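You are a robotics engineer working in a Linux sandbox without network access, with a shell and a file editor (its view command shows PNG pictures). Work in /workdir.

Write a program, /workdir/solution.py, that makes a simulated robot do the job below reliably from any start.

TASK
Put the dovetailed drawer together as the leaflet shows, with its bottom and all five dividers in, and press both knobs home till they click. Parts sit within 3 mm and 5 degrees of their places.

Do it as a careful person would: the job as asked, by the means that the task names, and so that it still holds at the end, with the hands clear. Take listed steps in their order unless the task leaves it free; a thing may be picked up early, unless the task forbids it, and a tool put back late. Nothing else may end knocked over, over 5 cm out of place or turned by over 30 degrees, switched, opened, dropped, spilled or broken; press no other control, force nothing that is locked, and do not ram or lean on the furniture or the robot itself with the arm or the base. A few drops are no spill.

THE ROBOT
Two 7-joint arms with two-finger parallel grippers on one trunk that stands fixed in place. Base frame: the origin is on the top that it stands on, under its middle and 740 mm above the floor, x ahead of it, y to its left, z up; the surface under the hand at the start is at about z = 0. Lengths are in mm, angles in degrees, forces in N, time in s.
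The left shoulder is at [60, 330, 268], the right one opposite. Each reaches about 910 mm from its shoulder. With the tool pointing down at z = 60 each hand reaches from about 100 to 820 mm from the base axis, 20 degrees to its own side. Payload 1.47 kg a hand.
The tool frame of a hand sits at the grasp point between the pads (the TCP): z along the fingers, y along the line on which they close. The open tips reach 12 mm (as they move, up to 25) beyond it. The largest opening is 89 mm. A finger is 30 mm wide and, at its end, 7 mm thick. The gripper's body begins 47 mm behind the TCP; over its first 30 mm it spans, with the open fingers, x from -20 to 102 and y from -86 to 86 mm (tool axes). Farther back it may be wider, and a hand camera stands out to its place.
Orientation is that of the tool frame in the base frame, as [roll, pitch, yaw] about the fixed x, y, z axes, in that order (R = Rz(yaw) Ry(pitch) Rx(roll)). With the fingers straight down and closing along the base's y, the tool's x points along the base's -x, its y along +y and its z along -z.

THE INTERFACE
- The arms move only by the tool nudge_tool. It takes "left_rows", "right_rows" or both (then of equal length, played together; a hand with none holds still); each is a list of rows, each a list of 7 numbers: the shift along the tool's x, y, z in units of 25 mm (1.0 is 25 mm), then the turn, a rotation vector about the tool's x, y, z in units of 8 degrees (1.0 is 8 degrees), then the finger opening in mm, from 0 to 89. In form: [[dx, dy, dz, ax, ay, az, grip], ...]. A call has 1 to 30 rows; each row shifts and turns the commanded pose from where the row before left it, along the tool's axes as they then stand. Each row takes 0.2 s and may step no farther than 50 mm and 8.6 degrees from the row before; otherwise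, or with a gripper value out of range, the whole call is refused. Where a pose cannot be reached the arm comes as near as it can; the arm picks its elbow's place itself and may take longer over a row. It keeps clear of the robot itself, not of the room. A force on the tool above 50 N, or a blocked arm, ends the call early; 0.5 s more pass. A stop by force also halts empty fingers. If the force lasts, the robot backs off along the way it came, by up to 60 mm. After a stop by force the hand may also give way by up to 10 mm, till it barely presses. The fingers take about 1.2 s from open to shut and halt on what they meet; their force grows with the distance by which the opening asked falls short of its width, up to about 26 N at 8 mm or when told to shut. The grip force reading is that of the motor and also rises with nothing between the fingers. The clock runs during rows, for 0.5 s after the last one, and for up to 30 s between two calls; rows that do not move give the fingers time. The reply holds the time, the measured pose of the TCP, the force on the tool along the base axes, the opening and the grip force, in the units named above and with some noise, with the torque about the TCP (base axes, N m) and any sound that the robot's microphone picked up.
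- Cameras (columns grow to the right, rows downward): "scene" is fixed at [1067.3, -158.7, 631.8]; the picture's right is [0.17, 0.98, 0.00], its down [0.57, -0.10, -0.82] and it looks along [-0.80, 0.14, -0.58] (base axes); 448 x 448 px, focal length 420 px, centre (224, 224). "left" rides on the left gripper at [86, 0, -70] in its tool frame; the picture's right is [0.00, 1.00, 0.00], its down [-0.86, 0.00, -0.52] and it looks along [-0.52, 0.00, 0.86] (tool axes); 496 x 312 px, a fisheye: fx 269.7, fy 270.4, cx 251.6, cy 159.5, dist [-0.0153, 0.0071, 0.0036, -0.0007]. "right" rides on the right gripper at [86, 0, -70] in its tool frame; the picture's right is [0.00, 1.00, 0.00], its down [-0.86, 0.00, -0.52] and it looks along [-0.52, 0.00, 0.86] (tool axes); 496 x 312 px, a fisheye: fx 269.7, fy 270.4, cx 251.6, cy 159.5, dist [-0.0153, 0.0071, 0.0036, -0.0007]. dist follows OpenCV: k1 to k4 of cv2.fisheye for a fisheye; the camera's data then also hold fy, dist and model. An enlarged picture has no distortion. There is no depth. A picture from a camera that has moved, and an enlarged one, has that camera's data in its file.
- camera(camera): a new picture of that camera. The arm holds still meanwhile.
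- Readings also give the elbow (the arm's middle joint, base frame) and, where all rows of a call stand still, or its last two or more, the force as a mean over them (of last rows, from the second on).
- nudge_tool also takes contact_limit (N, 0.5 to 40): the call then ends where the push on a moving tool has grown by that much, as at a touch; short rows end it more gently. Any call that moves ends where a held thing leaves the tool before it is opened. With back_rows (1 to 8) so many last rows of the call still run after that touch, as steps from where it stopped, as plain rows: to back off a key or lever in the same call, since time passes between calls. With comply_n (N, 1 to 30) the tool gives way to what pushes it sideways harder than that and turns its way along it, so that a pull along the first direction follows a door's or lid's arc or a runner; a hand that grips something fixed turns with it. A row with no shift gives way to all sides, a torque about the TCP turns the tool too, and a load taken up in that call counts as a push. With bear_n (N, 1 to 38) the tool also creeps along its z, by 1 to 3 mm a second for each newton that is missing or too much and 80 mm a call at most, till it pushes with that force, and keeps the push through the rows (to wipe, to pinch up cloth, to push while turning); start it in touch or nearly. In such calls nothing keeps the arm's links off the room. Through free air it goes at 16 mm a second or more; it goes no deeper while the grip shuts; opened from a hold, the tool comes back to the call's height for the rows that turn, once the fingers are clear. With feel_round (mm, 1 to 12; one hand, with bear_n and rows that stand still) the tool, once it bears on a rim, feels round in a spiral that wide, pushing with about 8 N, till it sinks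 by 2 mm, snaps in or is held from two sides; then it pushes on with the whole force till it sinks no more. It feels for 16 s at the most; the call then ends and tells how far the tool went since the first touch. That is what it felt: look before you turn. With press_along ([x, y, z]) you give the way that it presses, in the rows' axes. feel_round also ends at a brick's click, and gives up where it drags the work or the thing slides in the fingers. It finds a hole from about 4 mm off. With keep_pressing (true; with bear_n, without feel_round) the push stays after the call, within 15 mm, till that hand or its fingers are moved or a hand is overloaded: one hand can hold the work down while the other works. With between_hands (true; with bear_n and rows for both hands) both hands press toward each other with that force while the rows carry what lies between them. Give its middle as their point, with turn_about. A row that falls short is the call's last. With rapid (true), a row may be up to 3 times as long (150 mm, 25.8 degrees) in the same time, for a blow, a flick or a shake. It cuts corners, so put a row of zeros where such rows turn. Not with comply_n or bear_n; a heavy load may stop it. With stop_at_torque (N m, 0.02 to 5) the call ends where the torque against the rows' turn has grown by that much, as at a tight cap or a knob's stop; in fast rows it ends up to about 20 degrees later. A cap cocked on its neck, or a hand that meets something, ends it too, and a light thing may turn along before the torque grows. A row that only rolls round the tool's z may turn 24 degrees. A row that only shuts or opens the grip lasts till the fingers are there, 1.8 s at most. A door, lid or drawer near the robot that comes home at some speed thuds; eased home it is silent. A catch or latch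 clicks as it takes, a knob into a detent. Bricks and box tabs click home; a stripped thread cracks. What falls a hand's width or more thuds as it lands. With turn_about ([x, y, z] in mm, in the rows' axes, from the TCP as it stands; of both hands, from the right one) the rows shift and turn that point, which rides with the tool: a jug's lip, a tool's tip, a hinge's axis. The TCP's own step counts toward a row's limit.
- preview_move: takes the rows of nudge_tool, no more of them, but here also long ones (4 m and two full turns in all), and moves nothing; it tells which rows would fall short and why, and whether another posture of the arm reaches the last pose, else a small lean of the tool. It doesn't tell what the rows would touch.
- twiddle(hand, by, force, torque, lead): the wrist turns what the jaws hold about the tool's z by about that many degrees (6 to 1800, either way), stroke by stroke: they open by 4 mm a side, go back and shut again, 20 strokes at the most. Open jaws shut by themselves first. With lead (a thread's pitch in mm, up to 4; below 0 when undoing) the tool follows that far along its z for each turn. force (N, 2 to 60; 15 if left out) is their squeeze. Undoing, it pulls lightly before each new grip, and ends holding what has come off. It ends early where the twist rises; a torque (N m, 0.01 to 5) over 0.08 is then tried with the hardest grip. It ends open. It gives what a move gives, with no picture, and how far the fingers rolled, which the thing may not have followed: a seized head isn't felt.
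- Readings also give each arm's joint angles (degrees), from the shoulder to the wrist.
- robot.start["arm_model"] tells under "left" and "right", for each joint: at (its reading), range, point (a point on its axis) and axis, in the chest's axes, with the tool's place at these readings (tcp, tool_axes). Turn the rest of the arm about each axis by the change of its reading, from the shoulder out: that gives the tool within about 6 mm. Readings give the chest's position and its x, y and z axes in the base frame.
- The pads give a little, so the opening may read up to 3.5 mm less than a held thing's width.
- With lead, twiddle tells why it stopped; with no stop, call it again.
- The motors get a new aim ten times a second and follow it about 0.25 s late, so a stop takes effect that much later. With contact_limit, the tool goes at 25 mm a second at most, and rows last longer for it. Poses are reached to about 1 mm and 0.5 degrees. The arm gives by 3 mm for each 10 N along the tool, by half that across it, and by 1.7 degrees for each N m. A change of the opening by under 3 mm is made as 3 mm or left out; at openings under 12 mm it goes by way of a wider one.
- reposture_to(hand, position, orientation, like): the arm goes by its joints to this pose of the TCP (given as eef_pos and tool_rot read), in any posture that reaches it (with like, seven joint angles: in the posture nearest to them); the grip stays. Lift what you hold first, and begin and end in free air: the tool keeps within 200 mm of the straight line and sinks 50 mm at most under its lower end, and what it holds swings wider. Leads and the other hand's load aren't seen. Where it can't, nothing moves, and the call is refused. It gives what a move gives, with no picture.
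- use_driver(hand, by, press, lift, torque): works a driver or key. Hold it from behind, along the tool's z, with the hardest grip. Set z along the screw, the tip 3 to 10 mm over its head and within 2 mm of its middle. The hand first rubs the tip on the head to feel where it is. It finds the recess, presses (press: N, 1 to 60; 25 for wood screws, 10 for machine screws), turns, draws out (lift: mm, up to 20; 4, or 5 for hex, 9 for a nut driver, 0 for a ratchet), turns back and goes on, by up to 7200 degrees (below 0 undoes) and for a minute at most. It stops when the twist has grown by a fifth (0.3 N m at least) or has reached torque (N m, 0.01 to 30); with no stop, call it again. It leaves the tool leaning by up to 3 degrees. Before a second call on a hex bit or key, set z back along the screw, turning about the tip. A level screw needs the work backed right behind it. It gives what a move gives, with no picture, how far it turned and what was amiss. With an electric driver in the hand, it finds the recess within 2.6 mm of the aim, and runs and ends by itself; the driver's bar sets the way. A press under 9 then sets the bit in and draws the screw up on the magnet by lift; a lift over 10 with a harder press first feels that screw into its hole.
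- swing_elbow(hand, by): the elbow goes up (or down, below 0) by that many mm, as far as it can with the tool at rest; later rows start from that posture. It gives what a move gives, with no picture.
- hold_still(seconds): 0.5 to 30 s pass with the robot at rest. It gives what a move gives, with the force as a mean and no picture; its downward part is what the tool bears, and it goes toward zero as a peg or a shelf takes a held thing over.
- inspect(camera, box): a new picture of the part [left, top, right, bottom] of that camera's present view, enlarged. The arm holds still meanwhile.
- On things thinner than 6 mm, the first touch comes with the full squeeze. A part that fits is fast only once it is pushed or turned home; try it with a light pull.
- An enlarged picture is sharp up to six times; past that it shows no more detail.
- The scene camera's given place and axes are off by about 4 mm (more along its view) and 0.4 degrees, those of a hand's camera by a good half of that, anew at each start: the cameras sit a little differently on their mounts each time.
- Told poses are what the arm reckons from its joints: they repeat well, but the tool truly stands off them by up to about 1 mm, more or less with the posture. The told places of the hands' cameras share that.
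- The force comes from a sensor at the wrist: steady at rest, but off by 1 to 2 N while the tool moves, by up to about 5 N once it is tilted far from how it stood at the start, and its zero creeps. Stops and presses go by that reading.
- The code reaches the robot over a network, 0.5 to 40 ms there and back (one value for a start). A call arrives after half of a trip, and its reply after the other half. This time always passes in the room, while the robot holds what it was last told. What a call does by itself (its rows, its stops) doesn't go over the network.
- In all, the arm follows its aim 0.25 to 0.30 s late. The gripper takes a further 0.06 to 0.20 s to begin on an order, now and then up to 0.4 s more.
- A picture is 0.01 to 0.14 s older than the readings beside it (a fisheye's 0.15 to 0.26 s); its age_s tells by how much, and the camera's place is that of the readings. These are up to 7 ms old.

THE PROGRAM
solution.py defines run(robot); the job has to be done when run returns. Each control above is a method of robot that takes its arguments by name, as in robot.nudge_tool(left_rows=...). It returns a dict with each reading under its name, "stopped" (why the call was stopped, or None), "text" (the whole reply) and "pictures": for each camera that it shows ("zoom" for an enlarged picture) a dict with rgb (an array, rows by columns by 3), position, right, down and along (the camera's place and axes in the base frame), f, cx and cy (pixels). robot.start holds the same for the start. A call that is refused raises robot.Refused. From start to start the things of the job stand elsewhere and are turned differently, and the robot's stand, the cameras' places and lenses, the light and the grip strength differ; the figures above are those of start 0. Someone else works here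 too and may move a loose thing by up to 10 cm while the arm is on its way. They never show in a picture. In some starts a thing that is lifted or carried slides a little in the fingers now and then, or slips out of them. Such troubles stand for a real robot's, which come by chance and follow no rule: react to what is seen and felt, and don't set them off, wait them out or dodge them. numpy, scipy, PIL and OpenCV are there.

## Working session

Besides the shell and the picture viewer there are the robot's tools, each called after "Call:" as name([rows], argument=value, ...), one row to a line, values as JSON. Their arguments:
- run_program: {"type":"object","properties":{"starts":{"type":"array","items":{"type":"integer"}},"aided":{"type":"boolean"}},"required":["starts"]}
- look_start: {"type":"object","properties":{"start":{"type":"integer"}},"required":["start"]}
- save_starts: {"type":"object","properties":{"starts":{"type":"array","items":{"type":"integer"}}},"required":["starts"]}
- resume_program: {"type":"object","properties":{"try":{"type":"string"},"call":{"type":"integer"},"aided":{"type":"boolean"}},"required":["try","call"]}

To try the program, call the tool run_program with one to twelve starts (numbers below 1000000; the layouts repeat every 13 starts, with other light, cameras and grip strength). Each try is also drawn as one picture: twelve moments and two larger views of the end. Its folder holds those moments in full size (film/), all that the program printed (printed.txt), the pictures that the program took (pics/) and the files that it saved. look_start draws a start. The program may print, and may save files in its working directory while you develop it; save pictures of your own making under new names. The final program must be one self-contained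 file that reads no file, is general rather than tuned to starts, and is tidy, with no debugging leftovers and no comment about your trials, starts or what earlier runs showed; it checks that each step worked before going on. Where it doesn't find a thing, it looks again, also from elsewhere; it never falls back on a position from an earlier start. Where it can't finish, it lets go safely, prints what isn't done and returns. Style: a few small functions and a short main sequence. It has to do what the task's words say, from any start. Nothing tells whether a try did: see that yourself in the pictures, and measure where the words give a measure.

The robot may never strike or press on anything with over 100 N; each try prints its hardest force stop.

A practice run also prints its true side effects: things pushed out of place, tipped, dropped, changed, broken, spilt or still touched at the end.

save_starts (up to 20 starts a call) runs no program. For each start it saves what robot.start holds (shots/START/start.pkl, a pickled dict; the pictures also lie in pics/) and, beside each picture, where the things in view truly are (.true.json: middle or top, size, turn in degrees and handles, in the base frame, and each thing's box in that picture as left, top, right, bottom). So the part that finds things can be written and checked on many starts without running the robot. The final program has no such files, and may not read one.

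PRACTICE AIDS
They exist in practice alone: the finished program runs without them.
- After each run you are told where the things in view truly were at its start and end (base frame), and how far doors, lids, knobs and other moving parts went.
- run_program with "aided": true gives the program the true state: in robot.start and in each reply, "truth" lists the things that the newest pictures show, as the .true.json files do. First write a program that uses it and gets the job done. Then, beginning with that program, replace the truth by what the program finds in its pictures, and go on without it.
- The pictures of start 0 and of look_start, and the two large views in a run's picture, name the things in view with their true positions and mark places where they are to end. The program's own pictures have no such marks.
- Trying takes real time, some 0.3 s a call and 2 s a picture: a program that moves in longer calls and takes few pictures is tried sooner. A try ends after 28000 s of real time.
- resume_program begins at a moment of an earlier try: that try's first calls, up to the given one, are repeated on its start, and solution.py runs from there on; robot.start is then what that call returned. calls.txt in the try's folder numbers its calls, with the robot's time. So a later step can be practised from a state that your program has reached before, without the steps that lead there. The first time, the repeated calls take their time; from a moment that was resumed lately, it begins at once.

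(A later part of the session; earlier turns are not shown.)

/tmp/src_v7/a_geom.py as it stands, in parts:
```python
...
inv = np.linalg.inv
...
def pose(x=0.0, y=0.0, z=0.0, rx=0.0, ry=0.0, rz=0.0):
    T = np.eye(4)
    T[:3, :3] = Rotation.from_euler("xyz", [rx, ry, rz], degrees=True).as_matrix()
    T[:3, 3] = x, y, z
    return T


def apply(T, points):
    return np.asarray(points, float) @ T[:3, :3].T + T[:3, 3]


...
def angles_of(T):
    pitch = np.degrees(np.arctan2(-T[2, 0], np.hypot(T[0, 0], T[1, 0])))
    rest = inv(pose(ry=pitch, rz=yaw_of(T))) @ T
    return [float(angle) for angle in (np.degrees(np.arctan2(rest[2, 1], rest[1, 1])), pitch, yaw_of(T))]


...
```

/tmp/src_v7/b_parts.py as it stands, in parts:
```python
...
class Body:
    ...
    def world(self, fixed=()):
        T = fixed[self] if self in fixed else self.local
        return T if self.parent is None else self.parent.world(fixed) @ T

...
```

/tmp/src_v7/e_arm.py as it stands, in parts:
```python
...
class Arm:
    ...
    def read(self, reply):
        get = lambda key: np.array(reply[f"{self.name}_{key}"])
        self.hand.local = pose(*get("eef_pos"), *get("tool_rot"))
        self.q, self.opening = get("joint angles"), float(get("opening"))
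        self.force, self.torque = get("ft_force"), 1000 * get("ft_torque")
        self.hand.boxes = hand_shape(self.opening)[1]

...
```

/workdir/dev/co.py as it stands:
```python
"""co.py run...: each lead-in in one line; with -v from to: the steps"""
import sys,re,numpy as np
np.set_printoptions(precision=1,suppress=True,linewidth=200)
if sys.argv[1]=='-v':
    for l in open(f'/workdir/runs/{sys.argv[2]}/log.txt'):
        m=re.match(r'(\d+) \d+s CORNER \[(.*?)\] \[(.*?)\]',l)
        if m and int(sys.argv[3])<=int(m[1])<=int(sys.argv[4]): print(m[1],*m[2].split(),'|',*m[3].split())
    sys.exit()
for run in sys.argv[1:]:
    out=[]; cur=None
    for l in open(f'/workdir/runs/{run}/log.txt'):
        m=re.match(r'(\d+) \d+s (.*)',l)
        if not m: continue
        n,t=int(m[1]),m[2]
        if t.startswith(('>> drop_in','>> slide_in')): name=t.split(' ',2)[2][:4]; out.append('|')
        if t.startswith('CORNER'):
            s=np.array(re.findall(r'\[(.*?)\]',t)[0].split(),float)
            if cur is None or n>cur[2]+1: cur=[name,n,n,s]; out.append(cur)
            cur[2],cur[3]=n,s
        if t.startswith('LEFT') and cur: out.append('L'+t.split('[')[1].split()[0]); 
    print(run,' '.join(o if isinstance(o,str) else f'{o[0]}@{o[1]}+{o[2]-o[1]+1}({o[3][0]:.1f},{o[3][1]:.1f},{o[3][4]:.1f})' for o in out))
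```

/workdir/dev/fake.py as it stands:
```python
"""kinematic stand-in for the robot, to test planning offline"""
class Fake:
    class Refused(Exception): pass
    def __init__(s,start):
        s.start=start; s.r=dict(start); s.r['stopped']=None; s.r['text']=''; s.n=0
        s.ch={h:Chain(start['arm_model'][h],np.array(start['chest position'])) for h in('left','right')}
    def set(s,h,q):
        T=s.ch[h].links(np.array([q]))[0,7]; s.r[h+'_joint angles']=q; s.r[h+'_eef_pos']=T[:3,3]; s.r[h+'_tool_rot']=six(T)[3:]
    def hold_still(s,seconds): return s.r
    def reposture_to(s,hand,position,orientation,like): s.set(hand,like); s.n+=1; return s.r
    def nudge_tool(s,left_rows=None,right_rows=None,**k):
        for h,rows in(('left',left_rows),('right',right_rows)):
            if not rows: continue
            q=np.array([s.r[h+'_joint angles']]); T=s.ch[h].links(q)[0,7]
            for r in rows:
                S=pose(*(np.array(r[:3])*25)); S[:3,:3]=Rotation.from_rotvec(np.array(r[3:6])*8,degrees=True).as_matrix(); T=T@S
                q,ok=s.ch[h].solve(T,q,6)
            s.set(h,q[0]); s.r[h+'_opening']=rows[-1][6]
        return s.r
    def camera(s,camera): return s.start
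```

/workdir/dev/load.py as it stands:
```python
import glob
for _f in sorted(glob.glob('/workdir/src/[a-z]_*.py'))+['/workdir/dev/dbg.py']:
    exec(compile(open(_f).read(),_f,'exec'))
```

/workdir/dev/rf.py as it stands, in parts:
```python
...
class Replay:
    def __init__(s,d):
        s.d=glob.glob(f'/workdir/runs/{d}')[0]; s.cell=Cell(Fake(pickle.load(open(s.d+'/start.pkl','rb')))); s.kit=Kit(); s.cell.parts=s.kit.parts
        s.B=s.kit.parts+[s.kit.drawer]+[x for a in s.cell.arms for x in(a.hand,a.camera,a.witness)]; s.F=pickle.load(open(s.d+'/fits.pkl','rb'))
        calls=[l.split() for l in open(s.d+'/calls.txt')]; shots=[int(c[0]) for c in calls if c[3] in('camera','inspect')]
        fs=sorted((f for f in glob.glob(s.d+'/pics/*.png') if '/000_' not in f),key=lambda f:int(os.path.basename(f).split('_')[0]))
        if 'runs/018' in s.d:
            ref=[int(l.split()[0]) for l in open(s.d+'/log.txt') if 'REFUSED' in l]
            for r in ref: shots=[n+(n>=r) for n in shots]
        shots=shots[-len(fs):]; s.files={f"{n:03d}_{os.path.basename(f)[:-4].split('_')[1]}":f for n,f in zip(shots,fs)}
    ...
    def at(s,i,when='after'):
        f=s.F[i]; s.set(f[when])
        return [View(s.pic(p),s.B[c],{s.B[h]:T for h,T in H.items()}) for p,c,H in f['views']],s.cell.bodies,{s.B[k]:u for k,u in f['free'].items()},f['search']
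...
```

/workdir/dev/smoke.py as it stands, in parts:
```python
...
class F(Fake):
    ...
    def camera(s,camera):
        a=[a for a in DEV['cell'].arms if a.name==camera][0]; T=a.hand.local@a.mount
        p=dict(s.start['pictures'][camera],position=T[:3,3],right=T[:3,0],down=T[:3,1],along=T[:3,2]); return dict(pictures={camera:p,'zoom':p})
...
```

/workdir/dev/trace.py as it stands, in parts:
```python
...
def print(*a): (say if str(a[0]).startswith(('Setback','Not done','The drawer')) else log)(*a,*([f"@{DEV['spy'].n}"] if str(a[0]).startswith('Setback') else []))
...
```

View /workdir/pics/m.png

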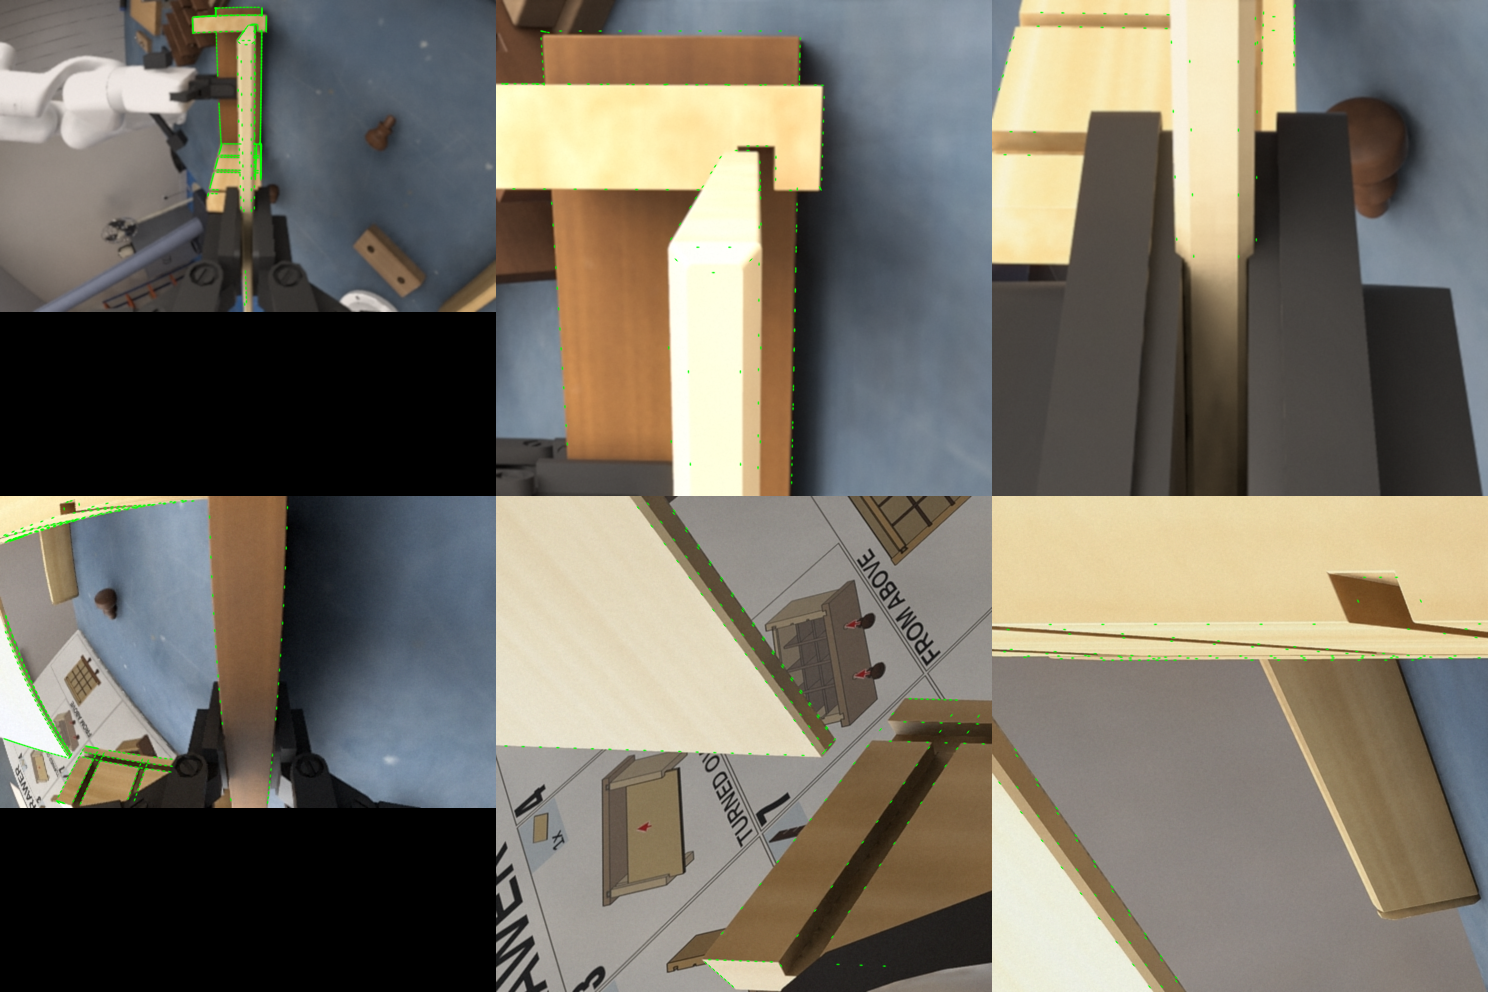

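```bash
cd /workdir && python3 dev/co.py -v 035_start80 500 548 | awk '$11>0.6 || $14>0.6 || $10>0.5 || $10<-0.5'; python3 dev/fl.py 035_start80 480 503 m | cut -c1-200; python3 dev/rf.py 035_start80 37; python3 - <<'E'
from PIL import Image
im=Image.open('/workdir/pics/m.png'); a=im.crop((496,0,1488,496)); b=im.crop((496,496,992,992)); o=Image.new('RGB',(1488,496)); o.paste(a,(0,0)); o.paste(b,(992,0)); o.save('/workdir/pics/m.png')
E
```

```text
509 0.8 0. -7. 0.8 0. 0. | 0.1 0. 0.9 0.1 -0.1 -0.4
510 0.8 0. -8. 0.8 0. 0. | 0.1 0.5 1.7 0.1 -0. -0.3
514 0.8 1.3 -7.5 0.8 1.3 0. | -0. -0.2 1. -0. -0.1 0.
518 0.8 -1.3 -7. 0.8 -1.3 0. | 0. -0.4 1.1 0. -0.1 -0.
523 2. 0. -7.5 2. 0. 0. | 0.2 0. 1.3 0.2 -0.1 -0.5
524 2. 0. -8.5 2. 0. 0. | 0. -0.2 2.9 0. -0.2 0.1
528 1.4 2.6 -8. 1.4 2.6 0. | 0.1 -0.1 2. 0.1 -0.1 0.
532 1.4 -2.6 -7.5 1.4 -2.6 0. | -0. 0.2 0.9 -0. 0. 0.2
540 2.6 -1.3 -6.5 2.6 -1.3 0. | -0.2 -0. -0.3 -0.2 -0.1 0.8
542 2.6 -1.3 -8.5 2.6 -1.3 0. | -0.2 -0.1 2.7 -0.2 0. 0.7
546 3.4 0. -8. 3.4 0. 0. | 0. -0.1 1.2 0. -0.1 0.1
547 3.4 0. -5.5 3.4 0. 0. | -0.2 -0.3 -0.6 -0.2 -0.2 0.7
480 nudge r n12 lim7 pos [339 -212.1 209.7] rot [-127.5 -0.7 14.4] F [0.6 -1.7 -0.9] o 4.9 
488 F35/6v fro .88[-1.4 0.8 -0]-0.4/130 ls .92[1.8 1.4 0.2]-0.6/38 rs .81[0 0.9 0]-0.5/38 bot .82[-0.3 0.3 2.5]0.1/38
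489 nudge r n1 pos [337 -204.8 205.3] rot [-128.7 -0.5 13.6] F [0.7 -1.5 -1] o 4.9 
490 nudge r n1 pos [336.2 -204.4 206.4] rot [-128.7 -0.5 13.6] F [0.7 -2 -0.5] o 4.9 
498 F36/6v fro .90[-1.4 1.3 -0.3]-0.4/130 ls .90[2.4 1.1 -0.3]-0.9/38 rs .83[0.4 0.7 -0]-0.7/38 bot .86[0.7 0.2 2.1]0.3/39
499 nudge r n1 pos [335.7 -205 205.9] rot [-128.7 -0.5 13.6] F [0.9 -1.9 -0.9] o 4.9 
500 nudge r n1 pos [335.8 -204.9 206] rot [-128.7 -0.5 13.6] F [1.1 -1.7 -0.9] o 4.9 
501 nudge r n3 pos [335.8 -204.9 206] rot [-128.7 -0.5 13.6] F [0.8 -1.6 -1] o 4.9 
502 nudge r n4 pos [335.8 -204.9 206] rot [-128.7 -0.5 13.6] F [0.9 -1.8 -1] o 4.9 
503 nudge r n4 pos [336.1 -204.4 205.9] rot [-128.7 -0.5 13.6] F [0.8 -1.7 -1] o 4.9 
```

View /workdir/pics/m.png

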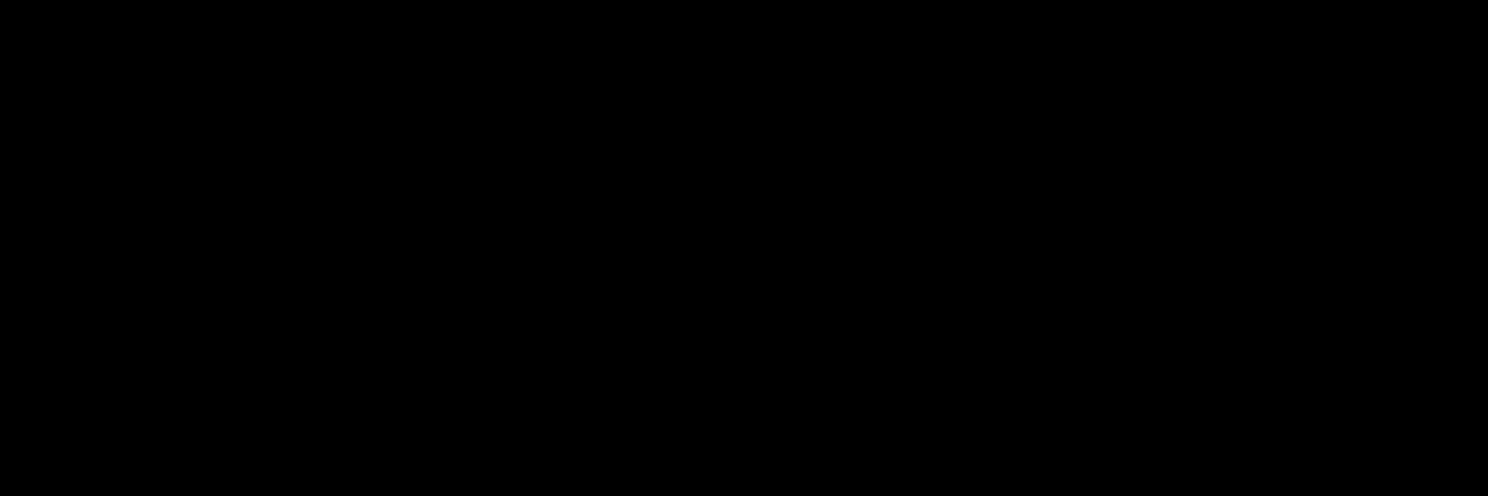

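```bash
cd /workdir && cat > /tmp/v.sh <<'E'
python3 dev/rf.py $1 $2; python3 - <<'F'
from PIL import Image
im=Image.open('/workdir/pics/m.png'); o=Image.new('RGB',(1488,496)); o.paste(im.crop((496,0,992,496)),(0,0)); o.paste(im.crop((0,496,992,992)),(496,0)); o.save('/workdir/pics/m.png')
F
E
bash /tmp/v.sh 035_start80 36; cp pics/m.png pics/m1.png; bash /tmp/v.sh 035_start71 24; python3 -c "
from PIL import Image
o=Image.new('RGB',(1488,992)); o.paste(Image.open('/workdir/pics/m1.png'),(0,0)); o.paste(Image.open('/workdir/pics/m.png'),(0,496)); o.save('/workdir/pics/m.png')"
```

```text
(no output)
```

View /workdir/pics/m.png

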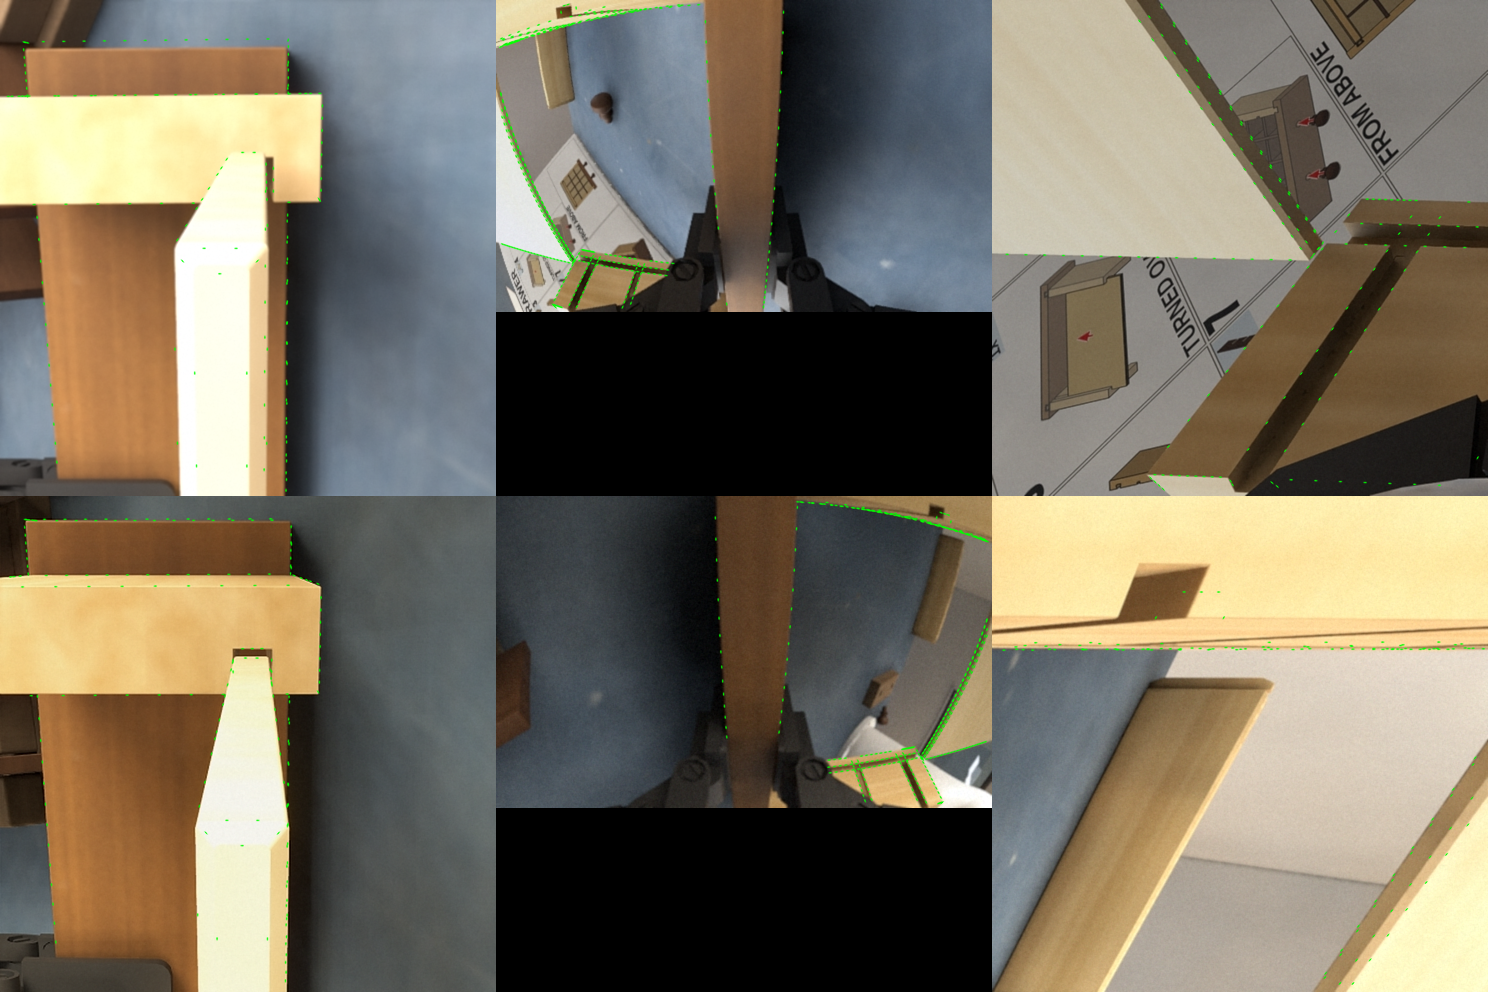

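```bash
cd /workdir && cat > /tmp/a.py <<'E'
import sys; sys.argv=sys.argv[:1]; __name__='x'
exec(open('/workdir/dev/rf.py').read()); np.set_printoptions(precision=1,suppress=True,linewidth=200)
for run,i in (('035_start80',36),('035_start71',24),('035_start71',29),('035_start80',41),('035_start80',26)):
    R=Replay(run); k=R.kit; V,B,free,s=R.at(i); D=inv(k.drawer.world())
    print(run,i,[ (v.camera.name,apply(D,v.camera.world(v.hands)[:3,3])) for v in (V[0],V[-1])])
    print('  corners',[apply(inv(s.world()@inv(s.seat))@k.bottom.world(),[(x,0,0) for x in(-96.5,96.5)]) for s in k.sides][0][[0,1]].tolist().__repr__()[:0], [min(apply(inv(s.world()@inv(s.seat))@k.bottom.world(),[(x,0,0) for x in(-96.5,96.5)]),key=lambda p:abs(p[0]-s.seat[0,3])) for s in k.sides], 'witness',[np.r_[a.witness.local[:3,3],angles_of(a.witness.local)] for a in R.cell.arms if a.held is None][:2], 'in hand',np.r_[k.bottom.local[:3,3],angles_of(k.bottom.local)])
E
python3 /tmp/a.py; python3 dev/co.py -v 035_start80 604 650 | awk '$11>0.6 || $14>0.6 || $10>0.4 || $10<-0.4|| $13>0.4 || $13<-0.4'
```

```text
035_start80 36 [('camera', array([-104.6,  368. ,    2.4])), ('witness', array([ 86. , -10.8, 126.1]))]
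  corners  [array([-97. , 149.6,  10.3]), array([ 96.4, 150. ,   9.9])] witness [array([-0.3,  2.3,  0. ,  0.4, -0.4,  0.2]), array([ 1.2,  0.4, -1.1,  0.1, -0.3, -0.1])] in hand [ -21.7    1.   147.5 -179.6    0.9  180. ]
035_start71 24 [('camera', array([-110.2,  367.5,   -3. ])), ('witness', array([-90.5, -11.2, 123.4]))]
  corners  [array([-96.3, 148.3,  10.4]), array([ 96.9, 150.1,   9.6])] witness [array([-0.3, -2.8,  0.7, -0.5,  0.1,  0.5]), array([ 0.6,  0.2, -2.2,  0. , -0.2,  0. ])] in hand [ -20.2    0.2  146.6 -179.8    0.2 -179.9]
035_start71 29 [('camera', array([-109.5,  367.9,   -3.7])), ('witness', array([-91.7, -11.4, 123.5]))]
  corners  [array([-96.2, 148.6,  10.1]), array([ 97.2, 150. ,   9.3])] witness [array([-0.4, -2.9,  0.3, -0.5, -0. ,  0.4]), array([ 0.6,  0.2, -2.2,  0. , -0.2,  0. ])] in hand [ -20.3    0.2  146.7 -179.9    0.2 -179.9]
035_start80 41 [('camera', array([-104.7,  367.2,   -0.5])), ('witness', array([-85.6,  -7. , 126.5]))]
  corners  [array([-97. , 149.9,  10.9]), array([ 97.1, 150.3,   9.7])] witness [array([ 1.9,  0.5, -1.4,  0.1, -0. ,  0. ]), array([ 1.2,  0.4, -1.1,  0.1, -0.3, -0.1])] in hand [ -21.6    1.   146.6 -179.6    0.8  180. ]
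035_start80 26 [('camera', array([-108.5,  362.3,   -1.1])), ('witness', array([-85.4,  -6.8, 125.6]))]
  corners  [array([-96.7, 150.1,  10.7]), array([ 97.4, 151. ,   9.4])] witness [array([ 1.1,  0.3, -1.2,  0.1,  0.1,  0.1]), array([ 1.2,  0.4, -1.1,  0.1, -0.3, -0.1])] in hand [ -21.9    0.4  142.9 -179.8    0.1 -179.9]
608 1.1 0. -4. 1.1 0. 0. | -0. -0.1 1. -0. 0.1 -0.
614 1.1 1.3 -5.5 1.1 1.3 0. | 0. 0.5 0.3 0. 0.1 -0.4
618 1.1 1.3 -9.5 1.1 1.3 0. | -0. 0.7 0.1 -0. 0.2 -0.1
619 1.1 1.3 -10.5 1.1 1.3 0. | 0.1 0.6 0.1 0.1 0.1 -0.4
620 1.1 1.3 -11.5 1.1 1.3 0. | 0. 0.7 0.2 0. 0.1 -0.3
621 1.1 1.3 -12.5 1.1 1.3 0. | 0.1 0.8 0.1 0.1 0.1 -0.6
622 1.1 1.3 -13.5 1.1 1.3 0. | -0. 0.6 -0.1 -0. 0. -0.2
623 1.1 1.3 -14.5 1.1 1.3 0. | 0.1 0.7 0.1 0.1 0.1 -0.5
624 1.1 1.3 -15.5 1.1 1.3 0. | -0.1 0.7 -0.4 -0.1 0.1 -0.
625 1.1 1.3 -16.5 1.1 1.3 0. | 0.1 0.6 0. 0.1 0.1 -0.5
626 0.6 1.3 -16.5 0.6 1.3 0. | 0.2 0.5 0.4 0.2 -0. -0.7
627 0.1 1.3 -16.5 0.1 1.3 0. | 0.2 0.5 0.7 0.2 0.1 -0.9
628 -0.5 1.3 -16.5 -0.5 1.3 0. | 0.1 0.8 0.3 0.1 0. -0.6
629 -1. 1.3 -16.5 -1. 1.3 0. | 0.1 0.6 -0. 0.1 0. -0.4
630 -1.5 1.3 -16.5 -1.5 1.3 0. | 0.2 0.7 0.2 0.2 -0.1 -0.6
631 -1.5 1.3 -16.5 -1.5 1.3 0. | 0.1 0.7 -0.1 0.1 -0.1 -0.4
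632 -1.5 1.3 -16.5 -1.5 1.3 -1. | 0.2 0.7 0.4 0.2 0. -0.9
633 -1.5 1.3 -16.5 -1.5 1.3 -2. | 0.2 0.7 0.6 0.2 0. -0.9
634 -1.5 1.3 -16.5 -1.5 1.3 -3. | 0.2 1. 0. 0.2 0.1 -0.7
635 -1.5 1.3 -16.5 -1.5 1.3 -4. | 0. 0.6 -0.2 0. 0.1 -0.3
636 -1.5 1.3 -16.5 -1.5 1.3 -5. | -0.1 0.6 -0.6 -0.1 0. 0.2
637 -1.5 1.3 -16.5 -1.5 1.3 -6. | -0.1 0.6 -0.3 -0.1 0.1 0.1
638 -1.5 1.3 -16.5 -1.5 1.3 -7. | -0.1 0.8 -0.3 -0.1 0. 0.1
639 -1.5 1.3 -16.5 -1.5 1.3 -8. | 0.1 1. 0.1 0.1 0.1 -0.4
640 -1.5 1.3 -16.5 -1.5 1.3 -9. | -0. 0.8 -0.2 -0. 0. -0.1
641 -1.5 1.3 -16.5 -1.5 1.3 -10. | 0. 0.7 -0. 0. -0. -0.1
642 -1.5 1.3 -16.5 -1.5 1.3 -11. | 0. 1. -0.6 0. 0.1 -0.
643 -1.5 1.3 -16.5 -1.5 1.3 -12. | 0.1 0.8 0.1 0.1 0.1 -0.3
644 -1.5 1.3 -16.5 -1.5 1.3 -13. | -0. 0.6 -0.5 -0. -0.1 -0.
645 -1.5 1.3 -16.5 -1.5 1.3 -14. | -0. 0.5 -0.3 -0. 0. -0.2
646 -1.5 1.3 -16.5 -1.5 1.3 -15. | -0.4 0.7 -1.8 -0.4 0.1 0.6
647 -1.5 1.3 -16.5 -1.5 1.3 -16. | -0. 0.6 -0.7 -0. -0. 0.
648 -1.1 1.5 -16.5 -1.1 1.3 -16.5 | 0.1 0.5 -0.1 0.1 -0. -0.4
649 -0.7 1.7 -16.5 -0.7 1.3 -16.5 | 0. 0.6 -0.3 0. -0. -0.2
650 -0.5 2. -16.5 -0.5 1.3 -16.5 | -0.2 0.5 -0.6 -0.2 -0. 0.4
```

```bash
cd /workdir && python3 dev/co.py -v 035_start71 529 548 | cut -c1-80; python3 dev/fl.py 035_start71 404 441 m | grep -v nudge | cut -c1-200;  python3 dev/fl.py 035_start71 420 441 q | grep nudge | awk 'NR%2==0' | cut -c1-200; python3 dev/fl.py 035_start71 524 546 q | awk 'NR%3==1' | cut -c1-200
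```

```text
529 0.8 0. 0. 0.8 0. 0. | -0.1 0. -0.4 -0.1 -0.1 0.5
530 0.8 0. -1. 0.8 0. 0. | -0.2 0.1 -0.1 -0.2 -0. 0.6
531 0.8 0. -2. 0.8 0. 0. | -0.2 0. -0.1 -0.2 -0. 0.6
532 0.8 0. -3. 0.8 0. 0. | -0.2 -0.3 -0.4 -0.2 -0.1 0.7
533 0.8 0. -4. 0.8 0. 0. | -0.2 -0.1 -0.3 -0.2 -0.1 0.8
534 0.8 0. -5. 0.8 0. 0. | 0.1 0. 0.5 0.1 0. -0.1
535 0.8 0. -6. 0.8 0. 0. | -0.1 -0. -0.1 -0.1 -0. 0.5
536 0.8 0. -7. 0.8 0. 0. | -0. -0.1 0.2 -0. -0. 0.2
537 0.8 0. -8. 0.8 0. 0. | -0.1 0. -0. -0.1 -0.1 0.3
538 0.8 0. -9. 0.8 0. 0. | -0.1 0. -0.2 -0.1 -0.1 0.4
539 0.8 0. -10. 0.8 0. 0. | -0.2 0.3 -0.1 -0.2 -0.1 0.4
540 0.8 0. -11. 0.8 0. 0. | -0.1 0.3 -0.1 -0.1 -0.1 0.2
541 0.8 0. -12. 0.8 0. 0. | 0.1 0.2 0.5 0.1 -0.1 -0.2
542 0.8 0. -13. 0.8 0. 0. | 0. 0.4 0.5 0. 0. 0.
543 0.8 0. -14. 0.8 0. 0. | 0. 0.5 0.7 0. -0. 0.1
544 0.8 0. -15. 0.8 0. 0. | -0.1 0.3 0.1 -0.1 0. 0.4
545 0.8 0. -16. 0.8 0. 0. | -0. 0.4 0.2 -0. -0. 0.2
546 0.4 0. -16. 0.4 0. 0. | 0. 0.4 0.4 0. -0.1 0.1
547 0. 0. -16. 0. 0. 0. | -0. 0.3 0.1 -0. -0. 0.3
548 -0.4 0. -16. -0.4 0. 0. | -0. 0.3 0.1 -0. -0.1 0.2
404 F22/5v fro 1[0.1 -0.1 -1.1]0.2/130 ls .81[0.8 -0.4 -0.1]0.2/38 rs .86[-0.1 -0.2 -0.1]0.5/38 bot .89[-0.5 0.4 1.7]0.3/40
412 F23/5v fro .92[0 0.3 -1.5]0.1/130 ls .89[0.8 -0.3 -0]0.1/38 rs .88[0 -0.1 -0.4]0.4/38 bot .89[-0.6 0.1 -0.2]0.3/38
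423 F24/6v fro .91[-0.2 0.5 -1.7]0.1/130 ls .91[1.4 -0.3 0.3]0.0/38 rs .91[0 -0.1 -0.5]0.1/38 bot .87[-0.2 0.1 -0.8]0.3/38
425 nudge r n3 pos [340.1 -247 202.8] rot [-128.2 -0.2 15.3] F [-0.3 -0.5 -0.6] o 4.8 q [-1 -16 -15 146 40 82 -47] 
427 nudge r n4 pos [340.1 -247 202.7] rot [-128.2 -0.2 15.3] F [-0.3 -0.5 -0.5] o 4.8 q [-1 -16 -15 146 40 82 -47] 
429 nudge r n4 pos [341.7 -245.1 201.2] rot [-127.9 0.4 15.8] F [-0.2 -0.5 -0.5] o 4.8 q [0 -14 -15 145 40 83 -47] 
431 nudge r n4 pos [343.3 -243.1 200.6] rot [-128.1 0.9 16.3] F [-0.1 -0.5 -0.5] o 4.8 q [0 -14 -15 145 40 83 -47] 
433 nudge r n4 pos [343.9 -242.4 199.2] rot [-128.1 0.8 16.8] F [-0.1 -0.6 -0.3] o 4.8 q [0 -13 -15 144 40 83 -47] 
435 nudge r n4 pos [345.5 -240.6 198.8] rot [-128 1.3 17.2] F [-0.2 -0.9 -0.4] o 4.8 q [0 -12 -14 144 40 83 -47] 
437 nudge r n4 pos [344.3 -241.4 199.4] rot [-128.1 1.3 16.7] F [0 -0.8 -0.2] o 4.8 q [0 -13 -14 144 40 83 -47] 
439 nudge r n4 pos [344.9 -242.4 198.1] rot [-128.1 1.3 16.7] F [0 -0.5 -0.7] o 4.8 q [0 -13 -15 144 40 83 -47] 
441 nudge r n4 pos [344.2 -243.1 199] rot [-128.2 1.2 16.6] F [-0.5 -0.7 -0.8] o 4.8 q [0 -13 -15 144 40 83 -47] 
525 F29/6v fro .94[0.2 0.2 -1.3]-0.4/130 ls .91[1.9 -0.3 0.3]-0.5/38 rs .90[-0.6 0.1 -0.1]-0.3/38 bot .86[-0.1 -0.2 -0.8]-0.1/38
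528 nudge r n3 pos [337.9 -246.3 201.5] rot [-127.9 -0.2 14.8] F [-0.6 -0.4 -0.7] o 4.8 q [-2 -16 -14 147 40 82 -47] 
531 nudge r n4 pos [338.5 -244.7 201] rot [-127.6 0.4 14.8] F [-0.2 -0.7 -0.4] o 4.8 q [-2 -15 -14 146 40 82 -47] 
534 nudge r n4 pos [340.2 -243.2 199.6] rot [-127.9 0.8 15.8] F [-0.6 -0.8 -0.5] o 4.8 q [-1 -14 -14 146 40 83 -47] 
537 nudge r n4 pos [342.4 -240.7 198.5] rot [-127.7 1.3 16.2] F [-0.4 -0.6 -0.5] o 4.8 q [-1 -13 -14 145 40 83 -47] 
540 nudge r n4 pos [344 -239.4 197.2] rot [-127.6 1.9 17.2] F [-0.3 -0.6 -0.8] o 4.8 q [0 -12 -14 144 40 84 -47] 
543 nudge r n4 pos [346.2 -236.4 195.9] rot [-127.6 2.6 17.7] F [-0.4 -1.2 -0.6] o 4.8 q [0 -11 -13 143 40 84 -47] 
546 nudge r n4 pos [346.9 -236 195.6] rot [-127.7 2.6 18.1] F [-0.5 -1 -0.7] o 4.8 q [0 -10 -13 143 40 84 -47] 
```

```bash
cd /workdir && cat > dev/ct.py <<'E'
"""ct.py run fit from to: the measured track of the sheet's corners in the sides' frames, with loads"""
import sys,re; A=sys.argv[1:]; sys.argv=sys.argv[:1]; __name__='x'
exec(open('/workdir/dev/rf.py').read()); np.set_printoptions(precision=1,suppress=True,linewidth=200)
R=Replay(A[0]); k=R.kit; R.at(int(A[1])); H=None; part=next(p for p in k.parts if p.parent is not None and p.parent.name in('left','right'))
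for l in open(R.d+'/log.txt'):
    m=re.match(r'(\d+) ',l)
    if not m or not int(A[2])<=int(m[1])<=int(A[3]): continue
    v=[np.array(x.replace(',',' ').split(),float) for x in re.findall(r'\[([-\d\. ,]+)\]',l)]
    if 'nudge' in l: H=pose(*v[0],*v[1])
    if 'CORNER' in l:
        L=part.size[0]/2; P=[min(apply(inv(s.world()@inv(s.seat))@H@part.local,[(x,0,0) for x in(-L,L)]),key=lambda p:abs(p[0]-s.seat[0,3])) for s in k.sides]
        print(m[1],v[0][[0,1,2,5]],*P,v[1],'T' if v[1][2]+v[1][5]>0.9 else '')
E
python3 dev/ct.py 035_start71 24 424 474 | awk 'NR==1||/T/'; echo; python3 dev/ct.py 035_start71 29 529 545 | awk 'NR==1||NR>9'; echo;  python3 dev/ct.py 035_start80 36 500 548 | awk 'NR==1||/T/'
```

```text
426 [0.7 0.  0.  0. ] [-96.4 149.5  10.4] [ 96.8 151.3   9.6] [-0.  -0.1 -0.1 -0.  -0.1 -0. ] 
436 [  0.7   0.  -10.    0. ] [-98.  140.1  10.7] [ 95.1 150.   10. ] [-0.1  0.4  0.7 -0.1  0.1  0.3] T
440 [ 0.7  1.3 -9.5  0. ] [-97.2 141.2   8.6] [ 95.8 150.5   7.8] [-0.  -0.3  1.2 -0.  -0.2  0.1] T
444 [ 0.7 -1.3 -9.   0. ] [-96.7 141.   11.4] [ 96.3 150.8  11.6] [ 0.  -0.4  1.3  0.  -0.1 -0.2] T
449 [ 1.9  0.  -9.5  0. ] [-96.5 140.8  11.7] [ 96.5 151.   10.7] [-0.   0.1  2.3 -0.   0.1  0.3] T
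453 [ 1.3  2.6 -9.   0. ] [-97.1 141.2   8.3] [ 96.  150.4   7.3] [-0.  -0.   1.4 -0.  -0.  -0.1] T
458 [ 1.3 -2.6 -9.5  0. ] [-97.5 141.   12.5] [ 95.5 150.4  12.7] [ 0.1 -0.2  2.3  0.1 -0.  -0.3] T
463 [  2.5   1.3 -10.    0. ] [-96.2 140.9   9.8] [ 96.8 150.8   9. ] [ 0.  -0.1  2.3  0.   0.  -0. ] T
467 [ 2.5 -1.3 -9.5  0. ] [-95.8 141.1  11.3] [ 97.2 151.2  11.3] [ 0.  -0.5  2.4  0.  -0.1  0.2] T
472 [  3.3   0.  -10.    0. ] [-94.6 141.1  10.9] [ 98.4 151.3   9.9] [ 0.1 -0.2  2.2  0.1 -0.2 -0. ] T

529 [0.8 0.  0.  0. ] [-95.4 149.7   9.7] [ 98.  151.1   8.9] [-0.1  0.  -0.4 -0.1 -0.1  0.5] 
538 [ 0.8  0.  -9.   0. ] [-96.9 141.1  10.4] [ 96.4 150.7   9.8] [-0.1  0.  -0.2 -0.1 -0.1  0.4] 
539 [  0.8   0.  -10.    0. ] [-96.6 140.1  10.2] [ 96.6 149.8   9.9] [-0.2  0.3 -0.1 -0.2 -0.1  0.4] 
540 [  0.8   0.  -11.    0. ] [-95.9 139.   10.1] [ 97.2 151.1  10. ] [-0.1  0.3 -0.1 -0.1 -0.1  0.2] 
541 [  0.8   0.  -12.    0. ] [-96.9 137.9  10. ] [ 96.2 150.1  10. ] [ 0.1  0.2  0.5  0.1 -0.1 -0.2] 
542 [  0.8   0.  -13.    0. ] [-96.4 137.   10.2] [ 96.6 150.7   9.4] [0.  0.4 0.5 0.  0.  0. ] 
543 [  0.8   0.  -14.    0. ] [-96.6 135.4  10.1] [ 96.4 150.3  10.9] [ 0.   0.5  0.7  0.  -0.   0.1] 
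544 [  0.8   0.  -15.    0. ] [-95.9 134.8  10. ] [ 97.  150.8  10. ] [-0.1  0.3  0.1 -0.1  0.   0.4] 
545 [  0.8   0.  -16.    0. ] [-96.5 134.7  10. ] [ 96.3 150.6  10. ] [-0.   0.4  0.2 -0.  -0.   0.2] 

502 [0.8 0.  0.  0. ] [-96.4 149.6   9.9] [ 97.  150.    9.5] [-0.   0.1  0.  -0.   0.1  0.2] 
510 [ 0.8  0.  -8.   0. ] [-96.9 142.7  10.5] [ 96.3 150.7  10.5] [ 0.1  0.5  1.7  0.1 -0.  -0.3] T
514 [ 0.8  1.3 -7.5  0. ] [-97.  143.6   8.3] [ 96.3 150.9   8. ] [-0.  -0.2  1.  -0.  -0.1  0. ] T
518 [ 0.8 -1.3 -7.   0. ] [-96.2 143.7  11.3] [ 97.1 151.2  11.2] [ 0.  -0.4  1.1  0.  -0.1 -0. ] T
524 [ 2.   0.  -8.5  0. ] [-96.3 143.   10.3] [ 97.  150.6   9.8] [ 0.  -0.2  2.9  0.  -0.2  0.1] T
528 [ 1.4  2.6 -8.   0. ] [-97.4 143.3   7.5] [ 95.9 149.9   7.4] [ 0.1 -0.1  2.   0.1 -0.1  0. ] T
532 [ 1.4 -2.6 -7.5  0. ] [-96.6 143.3  13.2] [ 96.6 151.2  12.4] [-0.   0.2  0.9 -0.   0.   0.2] T
537 [ 2.6  1.3 -8.   0. ] [-96.2 143.3   9.5] [ 97.  150.7   8.7] [-0.2 -0.1  0.6 -0.2 -0.1  0.6] T
542 [ 2.6 -1.3 -8.5  0. ] [-95.4 142.8  11.5] [ 97.8 151.2  10.8] [-0.2 -0.1  2.7 -0.2  0.   0.7] T
546 [ 3.4  0.  -8.   0. ] [-95.7 143.3  10.9] [ 97.5 150.6  10.6] [ 0.  -0.1  1.2  0.  -0.1  0.1] T
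```

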